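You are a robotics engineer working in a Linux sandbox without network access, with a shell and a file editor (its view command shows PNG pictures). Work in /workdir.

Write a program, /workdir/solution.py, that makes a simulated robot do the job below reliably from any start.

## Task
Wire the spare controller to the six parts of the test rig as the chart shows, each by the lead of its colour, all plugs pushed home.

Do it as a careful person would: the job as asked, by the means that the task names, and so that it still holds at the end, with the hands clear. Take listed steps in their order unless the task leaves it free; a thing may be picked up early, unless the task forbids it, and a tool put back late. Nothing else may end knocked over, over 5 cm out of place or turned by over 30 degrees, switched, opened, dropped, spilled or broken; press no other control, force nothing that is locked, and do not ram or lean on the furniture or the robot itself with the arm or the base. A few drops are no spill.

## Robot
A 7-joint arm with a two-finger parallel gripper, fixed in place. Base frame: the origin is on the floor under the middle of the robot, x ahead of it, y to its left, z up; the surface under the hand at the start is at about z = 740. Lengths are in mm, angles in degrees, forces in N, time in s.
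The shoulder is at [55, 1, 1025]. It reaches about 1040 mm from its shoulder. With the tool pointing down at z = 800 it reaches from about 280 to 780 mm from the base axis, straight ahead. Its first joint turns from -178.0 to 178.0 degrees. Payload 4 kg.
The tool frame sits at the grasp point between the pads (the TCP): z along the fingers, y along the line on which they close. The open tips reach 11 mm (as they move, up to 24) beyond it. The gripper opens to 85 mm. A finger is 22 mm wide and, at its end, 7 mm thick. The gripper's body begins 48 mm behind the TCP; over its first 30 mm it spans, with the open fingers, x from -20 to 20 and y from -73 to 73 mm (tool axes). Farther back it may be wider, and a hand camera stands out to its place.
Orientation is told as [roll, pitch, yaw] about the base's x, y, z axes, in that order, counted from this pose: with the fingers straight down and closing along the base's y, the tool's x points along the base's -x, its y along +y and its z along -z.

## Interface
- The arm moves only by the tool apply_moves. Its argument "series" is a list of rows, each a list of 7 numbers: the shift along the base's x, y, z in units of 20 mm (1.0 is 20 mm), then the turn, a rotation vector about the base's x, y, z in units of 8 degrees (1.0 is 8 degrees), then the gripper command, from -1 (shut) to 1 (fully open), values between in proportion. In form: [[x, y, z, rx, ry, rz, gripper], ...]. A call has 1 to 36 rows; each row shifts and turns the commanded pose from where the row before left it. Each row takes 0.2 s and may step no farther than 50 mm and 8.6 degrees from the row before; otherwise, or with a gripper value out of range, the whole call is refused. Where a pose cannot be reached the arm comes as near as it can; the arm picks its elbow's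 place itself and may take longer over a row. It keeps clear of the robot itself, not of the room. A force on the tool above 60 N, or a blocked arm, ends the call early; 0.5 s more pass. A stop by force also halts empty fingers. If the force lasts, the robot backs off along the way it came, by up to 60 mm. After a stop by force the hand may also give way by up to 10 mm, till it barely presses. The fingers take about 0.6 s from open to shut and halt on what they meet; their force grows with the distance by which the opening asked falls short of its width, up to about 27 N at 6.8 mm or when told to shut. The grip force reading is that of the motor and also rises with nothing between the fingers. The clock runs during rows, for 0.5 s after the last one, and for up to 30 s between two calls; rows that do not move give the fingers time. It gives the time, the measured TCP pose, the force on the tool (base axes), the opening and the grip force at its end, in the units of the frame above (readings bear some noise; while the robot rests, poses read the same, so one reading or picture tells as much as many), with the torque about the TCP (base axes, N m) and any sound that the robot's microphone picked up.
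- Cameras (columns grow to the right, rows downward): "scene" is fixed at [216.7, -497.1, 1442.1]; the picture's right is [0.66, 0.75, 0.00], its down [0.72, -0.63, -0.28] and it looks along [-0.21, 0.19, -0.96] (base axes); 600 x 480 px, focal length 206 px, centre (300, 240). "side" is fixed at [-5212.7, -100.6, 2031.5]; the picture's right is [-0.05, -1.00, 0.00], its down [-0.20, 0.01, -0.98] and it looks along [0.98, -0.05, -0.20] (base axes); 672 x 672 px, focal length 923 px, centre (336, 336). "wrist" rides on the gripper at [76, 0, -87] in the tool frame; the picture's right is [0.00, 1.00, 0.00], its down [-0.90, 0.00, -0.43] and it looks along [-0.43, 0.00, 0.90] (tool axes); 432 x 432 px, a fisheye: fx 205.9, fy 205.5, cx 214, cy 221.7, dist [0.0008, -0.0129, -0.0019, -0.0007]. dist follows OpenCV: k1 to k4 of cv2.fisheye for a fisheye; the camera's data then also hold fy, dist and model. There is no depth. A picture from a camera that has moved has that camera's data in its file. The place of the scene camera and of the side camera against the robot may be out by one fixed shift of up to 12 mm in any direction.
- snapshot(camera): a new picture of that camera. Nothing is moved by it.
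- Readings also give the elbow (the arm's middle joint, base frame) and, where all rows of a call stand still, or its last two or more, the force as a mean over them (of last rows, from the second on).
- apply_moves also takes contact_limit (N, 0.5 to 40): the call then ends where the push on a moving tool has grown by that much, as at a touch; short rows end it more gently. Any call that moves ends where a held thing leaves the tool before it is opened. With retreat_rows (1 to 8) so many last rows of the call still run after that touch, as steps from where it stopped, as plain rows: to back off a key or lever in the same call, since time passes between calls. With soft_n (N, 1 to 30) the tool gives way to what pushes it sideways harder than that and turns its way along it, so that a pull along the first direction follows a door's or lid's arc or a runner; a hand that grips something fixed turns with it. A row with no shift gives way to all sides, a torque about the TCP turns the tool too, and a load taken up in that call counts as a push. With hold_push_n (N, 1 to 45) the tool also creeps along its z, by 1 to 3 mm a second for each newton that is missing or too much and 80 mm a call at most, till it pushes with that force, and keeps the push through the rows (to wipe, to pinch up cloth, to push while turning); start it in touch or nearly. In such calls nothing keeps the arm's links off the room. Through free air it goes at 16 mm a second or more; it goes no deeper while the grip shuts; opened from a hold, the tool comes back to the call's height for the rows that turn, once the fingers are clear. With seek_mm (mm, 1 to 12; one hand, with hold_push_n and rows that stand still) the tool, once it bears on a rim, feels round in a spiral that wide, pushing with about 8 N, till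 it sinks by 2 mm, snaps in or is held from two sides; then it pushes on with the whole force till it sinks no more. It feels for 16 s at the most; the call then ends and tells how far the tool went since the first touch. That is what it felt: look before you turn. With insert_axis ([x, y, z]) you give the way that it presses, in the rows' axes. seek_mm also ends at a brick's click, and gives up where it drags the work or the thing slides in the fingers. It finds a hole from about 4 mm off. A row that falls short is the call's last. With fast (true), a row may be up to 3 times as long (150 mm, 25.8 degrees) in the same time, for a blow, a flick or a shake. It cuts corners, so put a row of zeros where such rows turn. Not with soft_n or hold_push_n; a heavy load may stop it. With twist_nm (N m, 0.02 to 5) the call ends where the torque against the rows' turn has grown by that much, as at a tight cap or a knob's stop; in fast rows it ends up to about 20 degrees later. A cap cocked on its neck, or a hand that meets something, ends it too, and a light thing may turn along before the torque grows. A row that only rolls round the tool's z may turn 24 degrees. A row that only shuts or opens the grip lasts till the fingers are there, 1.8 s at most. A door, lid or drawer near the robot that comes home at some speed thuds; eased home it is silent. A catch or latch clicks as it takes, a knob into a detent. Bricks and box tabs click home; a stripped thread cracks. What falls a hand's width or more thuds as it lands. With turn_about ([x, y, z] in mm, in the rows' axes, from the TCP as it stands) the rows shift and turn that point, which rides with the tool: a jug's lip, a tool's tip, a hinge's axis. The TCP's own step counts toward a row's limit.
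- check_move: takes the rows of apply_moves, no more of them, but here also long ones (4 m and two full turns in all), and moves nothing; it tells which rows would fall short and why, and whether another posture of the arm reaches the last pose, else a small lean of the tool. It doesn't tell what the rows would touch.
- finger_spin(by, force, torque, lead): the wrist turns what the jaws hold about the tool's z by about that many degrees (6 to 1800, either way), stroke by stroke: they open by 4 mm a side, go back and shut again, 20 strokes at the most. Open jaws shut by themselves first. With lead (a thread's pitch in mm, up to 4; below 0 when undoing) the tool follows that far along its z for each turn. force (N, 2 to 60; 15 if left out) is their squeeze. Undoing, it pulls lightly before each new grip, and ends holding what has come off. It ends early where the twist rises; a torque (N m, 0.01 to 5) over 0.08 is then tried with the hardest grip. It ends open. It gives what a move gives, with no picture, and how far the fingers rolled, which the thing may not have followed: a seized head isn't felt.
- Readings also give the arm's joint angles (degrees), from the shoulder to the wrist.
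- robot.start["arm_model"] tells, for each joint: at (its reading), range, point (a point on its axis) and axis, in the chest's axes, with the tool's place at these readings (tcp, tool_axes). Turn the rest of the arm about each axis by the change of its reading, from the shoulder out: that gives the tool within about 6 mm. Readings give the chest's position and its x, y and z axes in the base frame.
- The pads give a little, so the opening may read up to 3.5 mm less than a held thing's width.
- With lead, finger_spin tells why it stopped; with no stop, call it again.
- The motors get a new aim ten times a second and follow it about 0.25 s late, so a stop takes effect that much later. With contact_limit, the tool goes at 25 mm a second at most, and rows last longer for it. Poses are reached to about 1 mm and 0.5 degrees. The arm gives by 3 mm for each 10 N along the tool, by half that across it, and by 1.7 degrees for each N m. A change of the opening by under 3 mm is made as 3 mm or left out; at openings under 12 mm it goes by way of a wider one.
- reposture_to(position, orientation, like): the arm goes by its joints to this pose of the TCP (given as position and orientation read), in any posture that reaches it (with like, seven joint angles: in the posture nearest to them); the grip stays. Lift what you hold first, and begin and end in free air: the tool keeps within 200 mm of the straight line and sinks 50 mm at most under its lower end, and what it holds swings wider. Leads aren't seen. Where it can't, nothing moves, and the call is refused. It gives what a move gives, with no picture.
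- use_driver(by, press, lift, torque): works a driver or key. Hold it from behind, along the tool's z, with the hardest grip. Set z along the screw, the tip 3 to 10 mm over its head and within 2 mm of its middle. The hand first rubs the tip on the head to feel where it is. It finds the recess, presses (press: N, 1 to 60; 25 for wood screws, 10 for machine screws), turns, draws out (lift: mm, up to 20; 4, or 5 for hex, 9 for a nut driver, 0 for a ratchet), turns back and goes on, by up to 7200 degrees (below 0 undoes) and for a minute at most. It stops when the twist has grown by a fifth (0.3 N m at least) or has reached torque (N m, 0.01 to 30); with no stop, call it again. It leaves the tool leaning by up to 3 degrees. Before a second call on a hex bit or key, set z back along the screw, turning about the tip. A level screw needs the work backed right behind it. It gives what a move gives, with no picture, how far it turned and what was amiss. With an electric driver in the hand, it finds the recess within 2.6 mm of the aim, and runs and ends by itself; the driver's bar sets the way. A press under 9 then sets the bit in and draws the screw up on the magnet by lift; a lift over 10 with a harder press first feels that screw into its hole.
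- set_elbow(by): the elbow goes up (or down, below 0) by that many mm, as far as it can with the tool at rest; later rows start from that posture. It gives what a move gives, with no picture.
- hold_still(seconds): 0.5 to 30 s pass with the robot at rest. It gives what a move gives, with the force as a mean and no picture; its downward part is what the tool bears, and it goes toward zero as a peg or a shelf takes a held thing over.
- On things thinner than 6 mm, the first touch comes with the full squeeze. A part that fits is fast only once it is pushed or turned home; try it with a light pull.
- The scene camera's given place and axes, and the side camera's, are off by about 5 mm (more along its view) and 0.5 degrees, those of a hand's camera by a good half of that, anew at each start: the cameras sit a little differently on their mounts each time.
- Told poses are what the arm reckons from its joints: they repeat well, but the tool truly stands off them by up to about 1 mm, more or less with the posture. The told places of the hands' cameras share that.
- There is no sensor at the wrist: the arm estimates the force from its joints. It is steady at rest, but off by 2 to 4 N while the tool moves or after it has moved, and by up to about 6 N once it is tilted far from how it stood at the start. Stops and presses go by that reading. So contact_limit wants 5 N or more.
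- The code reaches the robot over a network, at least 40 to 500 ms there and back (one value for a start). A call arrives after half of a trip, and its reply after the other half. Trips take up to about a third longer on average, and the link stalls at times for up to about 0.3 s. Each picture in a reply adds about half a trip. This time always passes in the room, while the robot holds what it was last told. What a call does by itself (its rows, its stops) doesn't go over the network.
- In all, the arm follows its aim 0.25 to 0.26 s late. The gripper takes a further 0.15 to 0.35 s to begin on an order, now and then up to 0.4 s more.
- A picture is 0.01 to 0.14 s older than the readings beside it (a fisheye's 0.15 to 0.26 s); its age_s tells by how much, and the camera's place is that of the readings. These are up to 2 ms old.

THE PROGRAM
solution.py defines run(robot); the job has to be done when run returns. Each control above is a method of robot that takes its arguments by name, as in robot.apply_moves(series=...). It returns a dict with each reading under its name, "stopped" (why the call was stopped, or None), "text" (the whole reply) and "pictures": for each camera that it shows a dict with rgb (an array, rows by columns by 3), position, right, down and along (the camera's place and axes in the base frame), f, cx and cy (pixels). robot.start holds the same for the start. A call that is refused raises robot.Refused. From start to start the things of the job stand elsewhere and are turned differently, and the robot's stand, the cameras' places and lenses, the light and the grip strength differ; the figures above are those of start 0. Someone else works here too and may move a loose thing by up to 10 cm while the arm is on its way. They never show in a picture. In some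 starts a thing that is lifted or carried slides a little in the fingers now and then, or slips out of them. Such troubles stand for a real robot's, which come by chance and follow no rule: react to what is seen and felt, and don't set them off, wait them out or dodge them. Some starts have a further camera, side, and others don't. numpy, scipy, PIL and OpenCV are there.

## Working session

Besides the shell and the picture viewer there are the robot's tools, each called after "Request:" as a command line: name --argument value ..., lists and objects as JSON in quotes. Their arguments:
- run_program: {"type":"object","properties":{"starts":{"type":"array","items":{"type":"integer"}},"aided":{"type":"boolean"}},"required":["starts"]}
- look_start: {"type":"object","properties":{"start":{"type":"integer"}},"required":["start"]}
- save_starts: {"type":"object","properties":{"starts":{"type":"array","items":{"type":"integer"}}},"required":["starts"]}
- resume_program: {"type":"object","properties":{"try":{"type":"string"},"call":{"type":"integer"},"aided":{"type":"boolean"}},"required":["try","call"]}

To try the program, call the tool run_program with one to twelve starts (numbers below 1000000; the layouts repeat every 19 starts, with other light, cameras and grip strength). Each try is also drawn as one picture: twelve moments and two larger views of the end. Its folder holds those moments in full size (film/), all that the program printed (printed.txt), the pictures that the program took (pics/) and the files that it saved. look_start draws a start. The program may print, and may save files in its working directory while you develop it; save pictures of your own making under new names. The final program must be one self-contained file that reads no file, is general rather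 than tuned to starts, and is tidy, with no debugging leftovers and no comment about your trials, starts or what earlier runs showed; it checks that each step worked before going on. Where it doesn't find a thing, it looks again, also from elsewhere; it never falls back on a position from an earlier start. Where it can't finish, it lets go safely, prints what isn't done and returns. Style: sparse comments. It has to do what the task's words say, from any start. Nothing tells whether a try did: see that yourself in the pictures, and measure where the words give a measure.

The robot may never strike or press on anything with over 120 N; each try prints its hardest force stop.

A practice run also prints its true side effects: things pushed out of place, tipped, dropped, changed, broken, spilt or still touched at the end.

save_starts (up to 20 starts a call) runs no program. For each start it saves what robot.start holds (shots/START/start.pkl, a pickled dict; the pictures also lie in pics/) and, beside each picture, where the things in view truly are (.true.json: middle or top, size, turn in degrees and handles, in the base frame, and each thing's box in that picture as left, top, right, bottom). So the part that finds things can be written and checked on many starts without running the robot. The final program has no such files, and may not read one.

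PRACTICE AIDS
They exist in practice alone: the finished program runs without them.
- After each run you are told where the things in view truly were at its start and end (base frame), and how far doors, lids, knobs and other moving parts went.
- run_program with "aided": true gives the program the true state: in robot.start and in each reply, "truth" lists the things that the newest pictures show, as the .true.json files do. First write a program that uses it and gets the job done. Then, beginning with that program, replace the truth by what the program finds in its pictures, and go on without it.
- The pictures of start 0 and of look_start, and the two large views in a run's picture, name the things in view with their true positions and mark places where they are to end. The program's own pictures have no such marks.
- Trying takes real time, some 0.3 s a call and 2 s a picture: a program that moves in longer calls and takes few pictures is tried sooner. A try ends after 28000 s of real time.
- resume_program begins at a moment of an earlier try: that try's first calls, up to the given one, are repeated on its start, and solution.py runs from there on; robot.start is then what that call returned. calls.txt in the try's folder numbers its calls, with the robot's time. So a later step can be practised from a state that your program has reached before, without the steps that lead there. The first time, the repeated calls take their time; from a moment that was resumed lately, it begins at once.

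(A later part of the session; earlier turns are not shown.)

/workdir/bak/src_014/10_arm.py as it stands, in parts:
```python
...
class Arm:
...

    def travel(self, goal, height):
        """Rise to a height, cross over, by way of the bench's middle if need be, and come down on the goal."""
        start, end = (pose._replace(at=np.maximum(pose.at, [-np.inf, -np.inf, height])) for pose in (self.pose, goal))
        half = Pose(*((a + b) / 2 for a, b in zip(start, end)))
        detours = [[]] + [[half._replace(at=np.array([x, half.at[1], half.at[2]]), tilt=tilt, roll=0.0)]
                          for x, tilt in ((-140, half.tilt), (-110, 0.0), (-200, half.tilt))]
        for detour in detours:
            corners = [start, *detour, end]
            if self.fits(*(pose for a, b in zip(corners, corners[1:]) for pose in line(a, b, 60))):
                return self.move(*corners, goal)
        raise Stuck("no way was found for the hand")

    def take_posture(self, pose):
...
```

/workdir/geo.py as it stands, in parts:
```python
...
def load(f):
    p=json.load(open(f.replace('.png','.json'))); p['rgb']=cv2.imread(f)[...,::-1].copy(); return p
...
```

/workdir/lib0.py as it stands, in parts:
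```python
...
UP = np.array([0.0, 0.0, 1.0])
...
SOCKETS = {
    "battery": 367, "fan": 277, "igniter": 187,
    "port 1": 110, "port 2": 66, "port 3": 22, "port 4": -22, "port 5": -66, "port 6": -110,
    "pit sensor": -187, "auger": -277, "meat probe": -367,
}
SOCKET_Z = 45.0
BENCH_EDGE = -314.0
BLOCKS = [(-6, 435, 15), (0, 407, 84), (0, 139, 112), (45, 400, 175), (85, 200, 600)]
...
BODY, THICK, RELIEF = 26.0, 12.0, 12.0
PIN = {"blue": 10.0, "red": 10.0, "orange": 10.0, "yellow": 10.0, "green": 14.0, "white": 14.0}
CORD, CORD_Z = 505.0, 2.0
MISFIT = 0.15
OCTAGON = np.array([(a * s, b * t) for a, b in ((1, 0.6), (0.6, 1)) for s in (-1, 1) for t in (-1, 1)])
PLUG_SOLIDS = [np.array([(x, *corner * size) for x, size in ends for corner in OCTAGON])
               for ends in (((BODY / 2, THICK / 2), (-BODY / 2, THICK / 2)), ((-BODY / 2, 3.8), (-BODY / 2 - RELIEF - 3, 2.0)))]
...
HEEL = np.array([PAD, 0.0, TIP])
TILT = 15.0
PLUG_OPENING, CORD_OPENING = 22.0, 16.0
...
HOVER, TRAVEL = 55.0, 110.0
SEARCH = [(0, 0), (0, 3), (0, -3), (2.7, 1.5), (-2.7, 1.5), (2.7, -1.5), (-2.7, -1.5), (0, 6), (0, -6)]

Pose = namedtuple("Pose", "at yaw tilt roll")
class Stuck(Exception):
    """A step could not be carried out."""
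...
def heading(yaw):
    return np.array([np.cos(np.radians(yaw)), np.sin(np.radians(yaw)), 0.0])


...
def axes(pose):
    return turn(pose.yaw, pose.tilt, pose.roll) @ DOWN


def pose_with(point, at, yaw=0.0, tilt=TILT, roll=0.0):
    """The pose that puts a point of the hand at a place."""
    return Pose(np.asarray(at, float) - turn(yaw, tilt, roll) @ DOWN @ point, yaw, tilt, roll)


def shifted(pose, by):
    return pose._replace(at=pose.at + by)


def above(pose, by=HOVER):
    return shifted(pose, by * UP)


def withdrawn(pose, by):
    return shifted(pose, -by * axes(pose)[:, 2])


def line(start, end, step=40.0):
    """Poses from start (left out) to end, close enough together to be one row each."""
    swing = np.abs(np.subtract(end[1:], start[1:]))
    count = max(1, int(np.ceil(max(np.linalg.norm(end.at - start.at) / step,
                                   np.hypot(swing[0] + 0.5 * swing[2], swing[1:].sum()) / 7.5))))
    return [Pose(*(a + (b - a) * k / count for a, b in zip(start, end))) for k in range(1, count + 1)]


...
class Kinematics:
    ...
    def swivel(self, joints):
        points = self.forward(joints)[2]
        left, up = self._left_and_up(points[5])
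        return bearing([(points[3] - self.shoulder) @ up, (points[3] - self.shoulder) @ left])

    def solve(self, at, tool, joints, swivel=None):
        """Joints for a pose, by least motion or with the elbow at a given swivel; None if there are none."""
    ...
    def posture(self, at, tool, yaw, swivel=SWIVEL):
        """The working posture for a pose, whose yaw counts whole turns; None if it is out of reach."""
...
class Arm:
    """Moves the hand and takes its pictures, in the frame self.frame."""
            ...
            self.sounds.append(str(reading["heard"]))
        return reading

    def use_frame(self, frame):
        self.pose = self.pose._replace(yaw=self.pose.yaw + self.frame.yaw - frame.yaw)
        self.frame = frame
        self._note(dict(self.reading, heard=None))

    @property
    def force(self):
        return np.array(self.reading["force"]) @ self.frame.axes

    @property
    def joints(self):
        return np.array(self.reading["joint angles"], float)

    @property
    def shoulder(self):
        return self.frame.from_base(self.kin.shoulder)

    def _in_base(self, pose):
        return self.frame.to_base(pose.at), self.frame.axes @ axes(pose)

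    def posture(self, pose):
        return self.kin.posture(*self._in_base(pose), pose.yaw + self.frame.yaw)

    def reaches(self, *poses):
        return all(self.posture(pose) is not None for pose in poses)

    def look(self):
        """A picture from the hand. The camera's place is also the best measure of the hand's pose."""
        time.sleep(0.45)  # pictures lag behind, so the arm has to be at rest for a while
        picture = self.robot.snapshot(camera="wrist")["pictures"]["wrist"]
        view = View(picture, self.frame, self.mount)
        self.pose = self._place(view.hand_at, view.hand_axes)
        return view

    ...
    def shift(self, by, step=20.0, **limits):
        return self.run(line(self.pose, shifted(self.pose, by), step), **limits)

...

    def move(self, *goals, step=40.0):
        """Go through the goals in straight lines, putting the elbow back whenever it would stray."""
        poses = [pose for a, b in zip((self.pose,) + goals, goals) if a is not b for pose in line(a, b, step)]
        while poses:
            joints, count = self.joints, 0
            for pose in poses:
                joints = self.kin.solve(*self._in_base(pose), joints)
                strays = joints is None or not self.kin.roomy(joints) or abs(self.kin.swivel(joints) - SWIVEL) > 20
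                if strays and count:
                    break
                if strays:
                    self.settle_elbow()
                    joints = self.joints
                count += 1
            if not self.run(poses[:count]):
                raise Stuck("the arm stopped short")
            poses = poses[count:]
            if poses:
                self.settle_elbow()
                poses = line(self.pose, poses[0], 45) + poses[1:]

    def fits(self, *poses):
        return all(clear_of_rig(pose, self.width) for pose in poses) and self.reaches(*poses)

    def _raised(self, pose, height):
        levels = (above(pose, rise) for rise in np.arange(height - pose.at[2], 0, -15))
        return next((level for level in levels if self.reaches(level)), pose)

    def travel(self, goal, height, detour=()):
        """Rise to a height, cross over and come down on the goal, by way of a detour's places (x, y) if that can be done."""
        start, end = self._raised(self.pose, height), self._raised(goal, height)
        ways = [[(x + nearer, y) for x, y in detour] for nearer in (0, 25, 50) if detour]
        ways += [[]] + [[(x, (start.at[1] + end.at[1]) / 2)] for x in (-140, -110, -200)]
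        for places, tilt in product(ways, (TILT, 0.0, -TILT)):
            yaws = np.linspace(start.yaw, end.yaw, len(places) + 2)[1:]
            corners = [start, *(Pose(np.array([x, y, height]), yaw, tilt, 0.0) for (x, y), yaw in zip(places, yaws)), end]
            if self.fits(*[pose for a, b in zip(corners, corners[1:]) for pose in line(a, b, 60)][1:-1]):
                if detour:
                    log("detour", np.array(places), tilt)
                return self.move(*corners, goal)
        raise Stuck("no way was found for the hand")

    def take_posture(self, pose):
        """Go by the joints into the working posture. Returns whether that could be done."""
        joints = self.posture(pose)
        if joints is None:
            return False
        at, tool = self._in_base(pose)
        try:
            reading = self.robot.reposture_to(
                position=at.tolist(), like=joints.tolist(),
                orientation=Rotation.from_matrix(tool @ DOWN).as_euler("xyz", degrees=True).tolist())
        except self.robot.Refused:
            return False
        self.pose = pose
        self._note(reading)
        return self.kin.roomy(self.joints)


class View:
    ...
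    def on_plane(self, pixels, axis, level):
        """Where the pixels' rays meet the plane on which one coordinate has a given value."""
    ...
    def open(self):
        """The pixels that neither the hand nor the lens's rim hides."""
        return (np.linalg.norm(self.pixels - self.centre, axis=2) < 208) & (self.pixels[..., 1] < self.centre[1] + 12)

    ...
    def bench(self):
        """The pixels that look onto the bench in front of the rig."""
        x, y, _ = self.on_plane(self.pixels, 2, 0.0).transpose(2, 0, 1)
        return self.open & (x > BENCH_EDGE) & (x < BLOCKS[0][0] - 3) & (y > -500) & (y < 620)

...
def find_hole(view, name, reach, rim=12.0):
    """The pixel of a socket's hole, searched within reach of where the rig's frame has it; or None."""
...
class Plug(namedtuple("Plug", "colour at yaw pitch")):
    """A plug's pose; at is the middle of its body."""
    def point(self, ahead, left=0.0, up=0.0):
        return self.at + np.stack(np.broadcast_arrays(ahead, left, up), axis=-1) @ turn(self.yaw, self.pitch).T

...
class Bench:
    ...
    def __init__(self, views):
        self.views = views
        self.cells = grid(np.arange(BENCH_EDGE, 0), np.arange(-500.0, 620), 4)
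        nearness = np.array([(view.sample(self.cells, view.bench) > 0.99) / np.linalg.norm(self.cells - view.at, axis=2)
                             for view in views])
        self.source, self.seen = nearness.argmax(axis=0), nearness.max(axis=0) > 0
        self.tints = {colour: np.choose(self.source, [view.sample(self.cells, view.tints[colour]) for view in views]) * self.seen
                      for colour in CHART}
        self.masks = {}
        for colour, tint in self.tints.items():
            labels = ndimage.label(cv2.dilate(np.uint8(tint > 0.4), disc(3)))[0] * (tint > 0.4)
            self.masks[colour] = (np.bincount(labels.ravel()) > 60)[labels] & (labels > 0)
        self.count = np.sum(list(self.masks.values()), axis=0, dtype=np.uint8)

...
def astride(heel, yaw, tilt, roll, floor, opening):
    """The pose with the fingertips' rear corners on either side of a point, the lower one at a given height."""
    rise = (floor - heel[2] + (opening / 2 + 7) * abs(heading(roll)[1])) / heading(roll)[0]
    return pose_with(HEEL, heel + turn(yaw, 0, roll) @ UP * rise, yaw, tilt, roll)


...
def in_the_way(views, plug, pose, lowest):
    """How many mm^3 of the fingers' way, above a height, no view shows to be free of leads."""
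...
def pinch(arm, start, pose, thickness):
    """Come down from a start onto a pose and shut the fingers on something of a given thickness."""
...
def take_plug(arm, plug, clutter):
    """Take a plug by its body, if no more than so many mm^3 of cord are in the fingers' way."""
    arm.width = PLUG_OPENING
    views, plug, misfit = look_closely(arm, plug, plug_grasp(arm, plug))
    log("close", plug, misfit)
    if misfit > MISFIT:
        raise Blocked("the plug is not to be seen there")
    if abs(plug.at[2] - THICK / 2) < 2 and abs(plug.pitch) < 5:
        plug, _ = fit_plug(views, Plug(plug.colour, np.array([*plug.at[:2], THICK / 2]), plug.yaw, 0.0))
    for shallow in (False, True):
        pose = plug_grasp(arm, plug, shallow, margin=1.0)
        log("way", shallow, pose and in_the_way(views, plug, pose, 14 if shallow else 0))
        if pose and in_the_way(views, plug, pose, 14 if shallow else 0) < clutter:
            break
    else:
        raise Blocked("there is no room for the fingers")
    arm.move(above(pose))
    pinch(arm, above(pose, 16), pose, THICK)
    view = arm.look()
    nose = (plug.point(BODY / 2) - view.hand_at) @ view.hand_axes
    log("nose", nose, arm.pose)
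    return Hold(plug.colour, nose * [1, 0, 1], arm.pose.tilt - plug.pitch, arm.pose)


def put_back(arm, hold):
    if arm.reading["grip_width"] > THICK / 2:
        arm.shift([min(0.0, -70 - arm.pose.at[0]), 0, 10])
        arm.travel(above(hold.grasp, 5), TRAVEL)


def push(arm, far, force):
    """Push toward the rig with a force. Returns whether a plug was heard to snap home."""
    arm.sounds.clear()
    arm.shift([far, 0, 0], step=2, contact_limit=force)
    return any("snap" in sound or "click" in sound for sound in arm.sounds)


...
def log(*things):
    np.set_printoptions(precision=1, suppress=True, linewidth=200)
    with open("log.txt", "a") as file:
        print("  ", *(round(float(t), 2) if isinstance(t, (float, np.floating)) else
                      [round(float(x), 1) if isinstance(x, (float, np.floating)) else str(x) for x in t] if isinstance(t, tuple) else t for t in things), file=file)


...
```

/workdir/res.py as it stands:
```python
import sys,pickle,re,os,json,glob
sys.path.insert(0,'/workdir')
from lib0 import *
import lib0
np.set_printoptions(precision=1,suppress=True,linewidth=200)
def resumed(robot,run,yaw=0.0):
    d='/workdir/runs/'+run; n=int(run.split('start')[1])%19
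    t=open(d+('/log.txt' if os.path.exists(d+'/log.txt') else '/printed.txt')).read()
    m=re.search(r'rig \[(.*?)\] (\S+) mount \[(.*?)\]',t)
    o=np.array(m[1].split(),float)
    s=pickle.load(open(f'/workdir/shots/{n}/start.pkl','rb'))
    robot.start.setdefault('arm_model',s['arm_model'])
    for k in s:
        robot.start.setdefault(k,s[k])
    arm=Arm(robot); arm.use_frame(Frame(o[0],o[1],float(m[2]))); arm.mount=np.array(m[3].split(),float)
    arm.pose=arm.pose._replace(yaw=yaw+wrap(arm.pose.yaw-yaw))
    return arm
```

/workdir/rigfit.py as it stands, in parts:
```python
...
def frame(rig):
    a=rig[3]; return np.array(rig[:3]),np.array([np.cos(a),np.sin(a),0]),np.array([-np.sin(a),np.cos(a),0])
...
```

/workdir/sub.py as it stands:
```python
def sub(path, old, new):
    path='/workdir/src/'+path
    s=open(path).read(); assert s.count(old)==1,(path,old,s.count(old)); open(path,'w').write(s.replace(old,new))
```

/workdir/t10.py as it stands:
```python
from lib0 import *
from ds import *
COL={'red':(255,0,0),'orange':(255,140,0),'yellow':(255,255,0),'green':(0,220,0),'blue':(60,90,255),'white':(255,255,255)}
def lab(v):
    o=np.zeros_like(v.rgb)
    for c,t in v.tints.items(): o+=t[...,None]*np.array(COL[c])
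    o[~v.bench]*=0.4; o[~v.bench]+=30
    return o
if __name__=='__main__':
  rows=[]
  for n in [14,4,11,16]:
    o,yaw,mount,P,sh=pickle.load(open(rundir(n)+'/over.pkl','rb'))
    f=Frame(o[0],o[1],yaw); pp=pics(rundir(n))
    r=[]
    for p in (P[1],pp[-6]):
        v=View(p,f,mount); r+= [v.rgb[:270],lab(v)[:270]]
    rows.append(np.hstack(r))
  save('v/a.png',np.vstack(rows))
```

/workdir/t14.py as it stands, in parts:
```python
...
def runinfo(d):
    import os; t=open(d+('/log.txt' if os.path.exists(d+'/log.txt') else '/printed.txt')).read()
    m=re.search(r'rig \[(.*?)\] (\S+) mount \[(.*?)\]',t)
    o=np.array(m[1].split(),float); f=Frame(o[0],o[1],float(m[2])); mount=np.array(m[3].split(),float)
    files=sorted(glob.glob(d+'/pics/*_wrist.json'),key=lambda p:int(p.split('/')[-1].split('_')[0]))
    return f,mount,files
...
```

```bash
cd /workdir && for d in runs/014_start* runs/015_start{19,21,22,23,24,25,26}; do python3 sm.py $d 0 1500 | grep -E "drag [0-9]+ at" | sed -E 's/.*\| drag ([0-9]+) at\(([^)]*)\) roll([-0-9.]+) to\(([^)]*)\) yaw ([^ ]*) ?\|? ?(.*)/\3 at \2 cost \1 to \4 \6/' | cut -c1-150 | sed "s#^#${d:5} #" | head -14; done
```

```text
014_start10 26.0 at -31.6 -137.7 6 -81 12  cost 12 to -111.1 -129.3 29.3 pinch 0.0 | TROUBLE the fingers shut to 0.0 mm None [snap]
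014_start10 -8.0 at -58.4 3.4 2 -83.6 4  cost 89 to -223.4 75.4 29.3 pinch 1.2
014_start10 -0.0 at -122.6 303.5 6 78.7 12  cost 9 to -179.4 284.3 29.3 pinch 12.1
014_start10 -0.0 at -110.1 175.8 2 100.1 4  cost 47 to -118.6 76.2 29.3 pinch 3.1
014_start10 -0.0 at -214.6 -315 6 -114.5 12  cost 9 to -155.4 -324.9 29.3 pinch 12.9
014_start10 -0.0 at -157.1 -327.4 6 -127.9 12  cost 30 to -133.8 -272.2 29.3 pinch 12.9
014_start11 -26.0 at -35.2 -195.5 6 -103 12  cost 22 to -109.5 -76.8 29.3 TROUBLE the fingers came down on something stopped in row 3: the force on the tool chang
014_start11 -8.0 at -63.4 -100.1 2 -70.5 4  cost 108 to -215.5 29.7 29.3 pinch 2.9 | TROUBLE the arm stopped short stopped in row 10: the arm was blocked; the com
014_start11 -26.0 at -33.1 302.1 6 -35.9 12  cost 20 to -106.2 269.4 29.3 pinch 12.8
014_start11 -0.0 at -82 274.2 6 -45.7 12  cost 38 to -168 325.2 29.3 TROUBLE no way was found for the hand None [snap]
014_start11 -0.0 at -167.8 317 2 27.7 4  cost 79 to -256.4 270.5 29.3 pinch 2.4
014_start11 -0.0 at -283.2 -329 6 -51.2 12  cost 12 to -220.9 -278.9 29.3 pinch 12.1
014_start11 -0.0 at -127 -64.2 2 -63.4 4  cost 82 to -119.8 55.6 29.3 pinch 3.3 | not done: [fan port 3 port 4]
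014_start3 -8.0 at -57.4 -260.9 6 -94.4 12  cost 40 to -213.7 -78.7 29.3 pinch 12.3
014_start3 -20.0 at -40.5 201.9 6 70 12  cost 27 to -209.7 263.4 29.3 pinch 12.0
014_start3 -0.0 at -174.7 -325.2 6 -92.4 12  cost 9 to -114.7 -327.8 29.3 pinch 12.0
014_start3 -0.0 at -122.4 -339.1 6 -70.9 12  cost 34 to -111.1 -280.2 29.3 pinch 12.0
014_start3 -0.0 at -206.4 -180.8 6 -113.5 12  cost 9 to -228.4 -124.9 29.3 pinch 12.0
014_start3 -0.0 at -189.3 -272.4 6 -130.3 12  cost 11 to -178.6 -213.4 29.3 pinch 12.7
015_start19 -0.0 at -79.8 10.4 2 43.4 4  cost 221 to -205.7 -193.9 29.3 pinch 2.4
015_start19 -0.0 at -140.4 -75.6 2 48.2 4  cost 161 to -238.2 -55.2 29.3 pinch 2.4
015_start19 -0.0 at -97.5 232.9 2 90.5 4  cost 55 to -237.5 231.7 29.3 pinch 2.4
015_start19 -0.0 at -262.5 -478 2 -69.9 4  cost 55 to -178.2 -296.6 29.3 pinch 7.7 | TROUBLE the fingers shut to 7.7 mm None [snap]
015_start19 -0.0 at -274.4 -412.6 2 -90.9 4  cost 80 to -181.9 -258.2 29.3 pinch 3.1
015_start21 -26.0 at -32.3 100.8 6 76 12  cost 69 to -157.2 -28.8 29.3 pinch 11.2
015_start21 -0.0 at -129.1 97.6 2 92.9 4  cost 140 to -150.1 -0.1 29.3 pinch 3.1
015_start21 -8.0 at -292.8 -304 2 -169.4 4  cost 53 to -213.3 -77.6 29.3 pinch 2.8 | TROUBLE the arm stopped short stopped in row 19: the arm was blocked; the com
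015_start21 -8.0 at -268.4 -204.1 2 -173.7 4  cost 62 to -107.3 -85.6 29.3 pinch 2.8
015_start21 -0.0 at -247.6 -198.6 2 171.3 4  cost 117 to -134.8 -115.8 29.3 pinch 2.5
015_start21 -0.0 at -90.7 -314.6 2 134.7 4  cost 170 to -91.1 -394.6 29.3 pinch 1.9
015_start21 -8.0 at -291.8 -253.7 2 -165.5 4  cost 118 to -200.4 -98.6 29.3 pinch 2.5
015_start21 -0.0 at -133.8 -286.9 2 141.8 4  cost 176 to -117.1 -425.9 29.3 pinch 2.5
015_start21 -0.0 at -155.8 -337.6 2 107 4  cost 151 to -213.2 -355.2 29.3 pinch 3.1
015_start21 -8.0 at -285.4 -175 2 -151.5 4  cost 51 to -188.9 -276.4 29.3 pinch 2.5
015_start22 -20.0 at -38 204.4 6 83.7 12  cost 43 to -125.3 -19.2 29.3 pinch 12.1
015_start22 -0.0 at -120.4 -81.4 2 25.8 4  cost 72 to -187.8 -180.7 29.3 pinch 3.3
015_start22 -0.0 at -139.9 9.5 2 132.3 4  cost 164 to -258.1 -98.3 29.3 pinch 2.9
015_start22 -0.0 at -196.2 -105.3 2 -94.8 4  cost 71 to -187.9 -5.6 29.3 pinch 3.3
015_start22 -14.0 at -274.9 -325.8 6 -62.3 12  cost 13 to -221.8 -297.9 29.3 pinch 12.1
015_start23 -0.0 at -94.3 -34.6 2 29.2 4  cost 179 to -237.8 -275.1 29.3 pinch 0.0 | TROUBLE the fingers shut to 0.0 mm None [snap]
015_start23 -0.0 at -189 -116.5 2 79 4  cost 171 to -130.1 -127.9 29.3 pinch 3.6
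015_start23 -20.0 at -50.2 106 6 75.1 12  cost 31 to -149 6.9 29.3 pinch 12.0
015_start23 -0.0 at -232.3 -88.3 6 -96.1 12  cost 69 to -123.4 -0.4 29.3 pinch 12.4
015_start23 -0.0 at -286.9 -365.2 6 -57.6 12  cost 17 to -219.4 -322.3 29.3 pinch 12.0
015_start24 -26.0 at -36.3 324.5 6 90.8 12  cost 60 to -175.6 181 29.3 pinch 0.0 | TROUBLE the fingers shut to 0.0 mm None []
015_start24 -26.0 at -34.8 323.7 6 89.2 12  cost 202 to -178.1 184.3 29.3 pinch 0.0 | TROUBLE the fingers shut to 0.0 mm None []
015_start24 -26.0 at -32.7 324.7 6 88.6 12  cost 332 to -177.4 186.8 29.3 pinch 0.0 | TROUBLE the fingers shut to 0.0 mm None []
015_start24 -26.0 at -33.7 -108 6 -86.5 12  cost 57 to -188 125.6 29.3 pinch 0.0 | TROUBLE the fingers shut to 0.0 mm None [snap]
015_start24 -0.0 at -67.3 53.4 2 -57.9 4  cost 136 to -161.3 359.3 29.3 pinch 3.4
015_start24 -26.0 at -29.6 324.7 6 87.2 12  cost 442 to -109.5 328.6 29.3 pinch 0.0 | TROUBLE the fingers shut to 0.0 mm None [snap]
015_start24 -0.0 at -161.6 72.7 2 99.5 4  cost 55 to -145.1 -26 29.3 pinch 3.0
015_start24 -0.0 at -146.5 -17.4 2 100.2 4  cost 41 to -151.5 -77.2 29.3 pinch 2.7
015_start24 -0.0 at -229 143 2 100.6 4  cost 43 to -218 84 29.3 pinch 3.0
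015_start25 -20.0 at -43.4 -212.5 6 -108.2 12  cost 70 to -115.6 -69.7 29.3 pinch 11.7
015_start25 -0.0 at -129.1 187.6 2 94.6 4  cost 63 to -219.8 81 29.3 pinch 3.3
015_start25 -0.0 at -226 126.9 2 113.3 4  cost 50 to -202.3 71.8 29.3 pinch 3.3
015_start25 -0.0 at -176.4 84.9 2 164.2 4  cost 80 to -147.2 32.5 29.3 pinch 2.7
015_start26 -14.0 at -52 -154.7 6 -92.3 12  cost 355 to -117.1 -30.8 29.3 pinch 12.4
015_start26 -0.0 at -134.4 100.5 2 86.2 4  cost 195 to -103.3 -56.4 29.3 pinch 3.2
015_start26 -26.0 at -36.1 -326.3 6 -55 12  cost 24 to -112.6 -262 29.3 pinch 11.5
015_start26 -0.0 at -168.6 -147.2 2 -77.7 4  cost 74 to -150.3 -90 29.3 pinch 3.2
015_start26 -0.0 at -161.2 -477.2 2 -102 4  cost 52 to -119.7 -281.5 29.3 pinch 2.9
015_start26 -0.0 at -40.6 168 2 -6.6 4  cost 41 to -159.3 150.4 29.3 TROUBLE the cord is not to be seen there None []
015_start26 -0.0 at -162.1 44.1 2 116.4 4  cost 104 to -150.3 -14.7 29.3 pinch 3.6
015_start26 -0.0 at -73.4 173.5 2 1.4 4  cost 108 to -228.9 211.2 29.3 pinch 3.6
015_start26 -0.0 at -159 267.1 2 90.4 4  cost 89 to -121.9 132.1 29.3 pinch 2.9
```

```bash
cd /workdir && grep -B6 "arm was blocked" runs/015_start21/printed.txt runs/014_start11/printed.txt | cut -c1-260; grep -n -i -E "block|stop" runs/015_start21/calls.txt | head; head -1 runs/015_start21/printed.txt; head -1 runs/014_start11/printed.txt
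```

```text
runs/015_start21/printed.txt-TROUBLE the fingers shut to 0.0 mm None []
runs/015_start21/printed.txt-   
runs/015_start21/printed.txt-T 786.1 white port 6 None False hidden ['white']
runs/015_start21/printed.txt-   drag plan 53 [-292.8 -304.     2.  -169.4    4. ] ['[-292.2 -307.4   26.5]', -169.4, 0.0, -8.0] ['[-213.3  -77.6   29.3]', -111.5, 0.0, 0.0] [-228.3 -115.7    2. ]
runs/015_start21/printed.txt-   drag at [-0.4  2.   0. ] 0.0
runs/015_start21/printed.txt-   pinch 2.8 28.7 [-0.   0.5 -0.2] [0.5 0.9 1.2]
runs/015_start21/printed.txt:TROUBLE the arm stopped short stopped in row 19: the arm was blocked; the commanded pose is now the measured one []
--
runs/014_start11/printed.txt-   push -1.83 [-0.1  0.2 -1.5] ['snap']
runs/014_start11/printed.txt-   
runs/014_start11/printed.txt-T 336.8 orange ['orange', '[ -14.5 -241.4    6. ]', -69.5, 0.0] False hidden []
runs/014_start11/printed.txt-   drag plan 108 [ -63.4 -100.1    2.   -70.5    4. ] ['[ -66.6 -101.3   26.5]', 109.5, 0.0, -8.0] ['[-215.5   29.7   29.3]', 131.2, 0.0, 0.0] [-114.7  -85.4    2. ]
runs/014_start11/printed.txt-   drag at [-0.9 -0.3  0. ] 0.0
runs/014_start11/printed.txt-   pinch 2.9 31.5 [ 0.2 -0.6  0.6] [ 0.8 -0.3  2.1]
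runs/014_start11/printed.txt:TROUBLE the arm stopped short stopped in row 10: the arm was blocked; the commanded pose is now the measured one ['snap']
rig [579.3 192.1 740. ] 0.53 mount [-0.63 -1.29  6.12 -0.02  0.01 -0.1 ] 26 4 shoulder [-521. -187.  285.]
rig [630.2 241.2 740. ] -0.05 mount [ 1.99  1.37  0.12  0.18  0.12 -0.15] 37 4 shoulder [-570. -242.  285.]
```

```bash
cd /workdir && awk '$2>786 && $2<830' runs/015_start21/calls.txt | tr '\n' ';'; echo; awk '$2>336 && $2<375' runs/014_start11/calls.txt | tr '\n' ';'; python3 - <<'E'
from t14 import *
import lib0
np.set_printoptions(precision=0,suppress=True,linewidth=200)
class R:
    def __init__(s,n): s.start=pickle.load(open(f'shots/{n}/start.pkl','rb'))
for d,n,a,b in (('runs/015_start21',2,Pose(np.array([-292.2,-307.4,26.5]),-169.4,0.,-8.),Pose(np.array([-213.3,-77.6,29.3]),-111.5,0.,0.)),('runs/014_start11',11,Pose(np.array([-66.6,-101.3,26.5]),109.5,0.,-8.),Pose(np.array([-215.5,29.7,29.3]),131.2,0.,0.))):
    f,m,_=runinfo(d); arm=Arm(R(n)); arm.use_frame(f)
    j=arm.posture(a); print()
    for p in line(a,b,30):
        j=arm.kin.solve(*arm._in_base(above(p,25)),j); print(p.at,j,round(arm.kin.swivel(j)))
E
```

```text
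482 786.1 s apply_moves;483 786.8 s snapshot;484 791.0 s apply_moves;485 792.6 s set_elbow;486 796.5 s apply_moves;487 797.1 s snapshot;488 798.1 s apply_moves;489 799.5 s apply_moves;490 801.0 s apply_moves;491 805.8 s apply_moves;492 808.8 s apply_moves;493 809.9 s apply_moves;494 812.2 s apply_moves;495 813.8 s set_elbow;496 815.9 s apply_moves;497 817.3 s set_elbow;498 818.4 s apply_moves;499 819.0 s snapshot;500 822.1 s apply_moves;501 822.8 s snapshot;502 825.6 s apply_moves;503 827.0 s set_elbow;504 828.9 s apply_moves;505 829.5 s snapshot;
203 336.8 s apply_moves;204 337.4 s snapshot;205 342.3 s apply_moves;206 343.9 s set_elbow;207 347.2 s apply_moves;208 347.9 s snapshot;209 349.0 s apply_moves;210 350.6 s apply_moves;211 352.3 s apply_moves;212 355.6 s apply_moves;213 358.6 s apply_moves;214 359.8 s apply_moves;215 362.4 s apply_moves;216 363.8 s apply_moves;217 365.6 s apply_moves;218 369.4 s apply_moves;219 370.1 s snapshot;220 373.1 s apply_moves;221 373.8 s snapshot;
[-283. -282.   27.] [ 24.  57.  84. 138. 114. -68. -57.] 59
[-275. -256.   27.] [ 31.  56.  84. 138. 114. -67. -57.] 59
[-266. -231.   27.] [ 38.  56.  84. 138. 114. -66. -58.] 59
[-257. -205.   28.] [ 44.  56.  84. 138. 113. -65. -58.] 59
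[-248. -180.   28.] [ 51.  56.  84. 137. 113. -65. -59.] 59
[-240. -154.   28.] [ 56.  56.  83. 136. 113. -64. -59.] 58
[-231. -129.   29.] [ 61.  56.  83. 134. 113. -64. -59.] 58
[-222. -103.   29.] [ 66.  56.  82. 132. 113. -64. -60.] 58
[-213.  -78.   29.] [ 70.  57.  81. 130. 112. -63. -59.] 58

[-88. -83.  27.] [ 58.  63.  74. 102. 108. -67. 151.] 60
[-109.  -64.   27.] [ 61.  62.  74. 104. 110. -67. 151.] 59
[-130.  -45.   28.] [ 65.  62.  74. 105. 111. -67. 152.] 59
[-152.  -26.   28.] [ 68.  61.  74. 106. 112. -67. 152.] 58
[-173.   -8.   28.] [ 72.  61.  74. 107. 113. -67. 151.] 58
[-194.   11.   29.] [ 76.  61.  74. 107. 114. -67. 151.] 58
[-216.   30.   29.] [ 79.  60.  74. 107. 116. -68. 150.] 58
```

```bash
cd /workdir && cat > solution.py <<'E'
import sys
sys.path.insert(0,'/workdir')
from res import *
def run(robot):
    arm=resumed(robot,'014_start11',109.5); arm.width=0.0
    print(arm.pose,arm.joints,arm.reading['grip_width'])
    start=arm.pose; goal=Pose(np.array([-215.5,29.7,29.3]),131.2,0.,0.)
    steps = line(start, goal, np.linalg.norm(goal.at - start.at) / 6)
    lifts = np.interp(np.arange(1, len(steps) + 1) / len(steps), [0, 0.25, 0.6, 1], [15, 35, 35, 0])
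    path = [above(start, 15)] + [above(step, lift) for step, lift in zip(steps, lifts)]
    print(len(path))
    try: arm.move(*path,step=25)
    except Stuck as e: print(e)
    print(arm.pose,arm.force); print(arm.reading['text'])
    arm.look(); robot.snapshot(camera='scene')
E
```

```text
(no output)
```

Request:
resume_program --try "runs/014_start11" --call 211

```text
start 11: the program ran to its end; ended at 357 s after 3 calls; force stops 0; side effects: wire orange lead is still touched; wire green lead is still touched; picture: runs/020_start11/film.png
truly, at the start (base frame, mm): blue lead middle [464.0, 200.0, 743.0]; blue plug middle [462.0, 476.0, 746.0], turned 73.0 degrees; blue plug middle [468.0, -76.0, 746.0], turned 130.0 degrees; red lead middle [448.0, 407.0, 743.0]; red plug middle [446.0, 682.0, 746.0], turned 135.0 degrees; red plug middle [450.0, 131.0, 746.0], turned 155.0 degrees; orange lead middle [552.0, 377.0, 743.0]; orange plug middle [520.0, 651.0, 746.0], turned 122.0 degrees; orange plug middle [583.0, 103.0, 746.0], turned 91.0 degrees; yellow lead middle [441.0, 103.0, 743.0]; yellow plug middle [446.0, 377.0, 746.0], turned 4.0 degrees; yellow plug middle [471.0, -171.0, 746.0], turned 155.0 degrees; green lead middle [516.0, 203.0, 743.0]; green plug middle [500.0, 480.0, 746.0], turned 8.0 degrees; green plug middle [531.0, -75.0, 746.0], turned 178.0 degrees; white lead middle [385.0, 274.0, 743.0]
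truly, at the end (base frame, mm): blue lead middle [478.0, 421.0, 757.0]; blue plug middle [471.0, 653.0, 746.0], turned 12.0 degrees; blue plug middle [615.0, 350.0, 786.0], turned 18.0 degrees; red lead middle [428.0, 411.0, 743.0]; red plug middle [446.0, 686.0, 746.0], turned 179.0 degrees; red plug middle [417.0, 137.0, 746.0], turned 119.0 degrees; orange lead middle [467.0, 358.0, 754.0]; orange plug middle [616.0, 427.0, 785.0], turned 89.0 degrees; orange plug middle [516.0, 149.0, 746.0], turned 171.0 degrees; yellow lead middle [469.0, 149.0, 751.0]; yellow plug middle [420.0, 414.0, 747.0], turned 2.0 degrees; green lead middle [494.0, 187.0, 767.0]; green plug middle [617.0, 177.0, 784.0], turned 26.0 degrees; white lead middle [385.0, 274.0, 743.0]; white plug middle [421.0, 550.0, 746.0], turned -1.0 degrees; white plug middle [348.0, -1.0, 746.0], turned 166.0 degrees
Pose(at=array([ -67.4, -102.3,   26.7]), yaw=np.float64(110.09269611971735), tilt=np.float64(-0.30302300569384893), roll=np.float64(-8.099888221559418)) [ 50.2  58.6  60.6 101.1 112.2 -54.4 148.3] 2.9
7
Pose(at=array([-207.3,   24.7,   31.8]), yaw=np.float64(130.2597740124454), tilt=np.float64(-0.8000597009668027), roll=np.float64(-0.699931763411914)) [13.9 -6.9  3.8]
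time_s: 355.6
position: [422.9, 266.1, 771.8]
orientation: [-0.7, 0.8, 130.2]
force: [13.9, -6.9, 3.8]
moment: [-0.21, -0.13, -0.14]
grip_width: 2.9
gripper_force: 31.3
joint angles: [73.4, 55.0, 60.4, 107.6, 120.7, -54.9, 145.2]
elbow: [167.0, 331.1, 1262.1]
joints allow a turn about the tool's z of: [330.0, -70.0]
chest position: [0.2, -0.2, 1024.8]
chest axes: [[1.0, 0.0, -0.0002], [0.0, 1.0, 0.0002], [0.0002, -0.0002, 1.0]]
```

```bash
cd /workdir && rm -rf bak/src_015 && cp -r src bak/src_015 && python3 - <<'E'
from sub import sub
# head
sub('00_head.py','''SEARCH = [(0, 0), (0, 3), (0, -3), (2.7, 1.5), (-2.7, 1.5), (2.7, -1.5), (-2.7, -1.5), (0, 6), (0, -6)]
''','')
sub('00_head.py','BENCH_EDGE = -314.0','BENCH_EDGE, BENCH_END = -314.0, 615.0')
sub('00_head.py','MISFIT = 0.15\n','MISFIT = 0.15\nLINK_SPAN = 330.0\n')
sub('20_view.py','(y > -500) & (y < 620)','(np.abs(y) < BENCH_END)')
sub('40_leads.py','np.arange(-500.0, 620)','np.arange(-BENCH_END, BENCH_END)')
# arm
sub('10_arm.py','def move(self, *goals, step=40.0):','def move(self, *goals, step=40.0, **limits):')
sub('10_arm.py','if not self.run(poses[:count]):','if not self.run(poses[:count], **limits):')
s=open('src/10_arm.py').read()
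a=s.index('    def travel('); b=s.index('    def take_posture')
s=s[:a]+'''    def travel(self, goal, height):
        """Rise to a height, cross over and come down on the goal."""
        start, end = self._raised(self.pose, height), self._raised(goal, height)
        y, yaw = (start.at[1] + end.at[1]) / 2, (start.yaw + end.yaw) / 2
        bypasses = [[Pose(np.array([x, y, height]), yaw, tilt, 0.0)] for x in (-140, -110, -200) for tilt in (TILT, 0.0, -TILT)]
        for bypass in [[]] + bypasses:
            corners = [start, *bypass, end]
            if self.fits(*[pose for a, b in zip(corners, corners[1:]) for pose in line(a, b, 60)][1:-1]):
                return self.move(*corners, goal)
        raise Stuck("no way was found for the hand")

'''+s[b:]
open('src/10_arm.py','w').write(s)
# hand
sub('50_hand.py','if abs(plug.at[2] - THICK / 2) < 2 and abs(plug.pitch) < 5:','if plug.at[2] < THICK / 2 + 2 and -4 < plug.pitch < 7:')
sub('50_hand.py','''        if pose and in_the_way(views, plug, pose, 14 if shallow else 0) < clutter:''','''        if pose and in_the_way(views, plug, pose, 14 if shallow else 0) < (4 * clutter if shallow else clutter):''')
s=open('src/50_hand.py').read()
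a=s.index('def push(')
s=s[:a]+'''def push(arm, far):
    """Push toward the rig. Returns whether a plug was heard to snap home."""
    arm.sounds.clear()
    arm.shift([far, 0, 0], step=2, contact_limit=22)
    return arm.heard("snap")


def feel_in(arm):
    """Feel for the hole and push on with a yielding hand, which also frees a plug that has jammed askew."""
    arm.run([arm.pose] * 4, hold_push_n=26, seek_mm=5, insert_axis=arm.frame.axes[:, 0].tolist())
    log("seek", arm.pose, arm.reading["stopped"], arm.sounds)
    return arm.heard("snap")


def facing(arm, nose, tilt, place):
    """A pose in which a plug in the hand points into the rig with its nose at a place, rolled if that helps to reach."""
    poses = [pose_with(nose, place, 0.0, tilt, roll) for roll in np.arange(0.0, 37, 6)]
    return next((pose for pose in poses if arm.reaches(shifted(pose, [15, 0, 0]), shifted(pose, [-70, 0, 25]))), poses[-1])


def plug_in(arm, hold, socket):
    """Carry the plug in the hand to a socket and push it home."""
    pin, hole = PIN[hold.colour], np.array([0.0, SOCKETS[socket], SOCKET_Z])
    home = facing(arm, hold.nose, hold.tilt, hole)
    arm.move(shifted(arm.pose, -20 * heading(arm.pose.yaw) + 6 * UP))
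    arm.travel(shifted(home, [-pin - 90, 0, 20]), home.at[2] + 25)
    arm.look()
    arm.move(shifted(home, [-pin - 35, 0, 12]), shifted(home, [-pin - 14, 0, 0]))
    view = arm.look()
    pixel = find_hole(view, socket, 3.5, rim=4.8)
    log("hole", socket, home.roll, None if pixel is None else view.on_plane(pixel, 0, 0.0) - hole)
    if pixel is not None:
        home = shifted(home, view.on_plane(pixel, 0, 0.0) - hole)
    arm.move(shifted(home, [-pin - 5, 0, 0]))
    arm.look()
    if not arm.holding:
        raise Stuck("the plug slipped out")
    snapped = push(arm, pin + 22)
    log("push", arm.pose.at - home.at, arm.force, arm.sounds)
    if not (snapped or arm.holding and feel_in(arm)):
        arm.shift([-pin - 15, 0, 0], step=6)
        raise Stuck("the plug would not go in")


def press_home(arm, socket):
    """Take hold of the plug in a socket and push it. Returns whether it had come loose."""
    pose = facing(arm, HEEL + [-BODY, 0, 4], TILT, np.array([-3.0, SOCKETS[socket], SOCKET_Z]))
    arm.width = PLUG_OPENING
    arm.travel(withdrawn(pose, 35), withdrawn(pose, 45).at[2])
    arm.look()
    pinch(arm, withdrawn(pose, 16), pose, THICK)
    snapped = push(arm, 20)
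    log("press", arm.pose.at[0] - pose.at[0], arm.force, arm.sounds)
    return snapped
'''
s=s.replace('''    if arm.reading["grip_width"] > THICK / 2:
        arm.shift([min''','''    if arm.holding:
        arm.shift([min''')
open('src/50_hand.py','w').write(s)
sub('10_arm.py','''    @property
    def joints(self):''','''    @property
    def holding(self):
        return self.width == 0 and self.reading["grip_width"] > THICK / 2

    def heard(self, sound):
        return any(sound in heard for heard in self.sounds)

    @property
    def joints(self):''')
E
python3 - <<'E'
import numpy as np,sys
sys.path.insert(0,'/workdir')
from lib0 import *
# nose in the tool frame for the standard grasp
plug=Plug('red',np.array([-13.,0,6]),0.,0.)
p=astride(plug.point(-13),0.,15.,0.,1.2,22.)
print((plug.point(13)-p.at)@axes(p), HEEL+[-BODY,0,4])
E
```

```text
[-15.3564029    0.          26.39285121] [-15.    0.   28.3]
```

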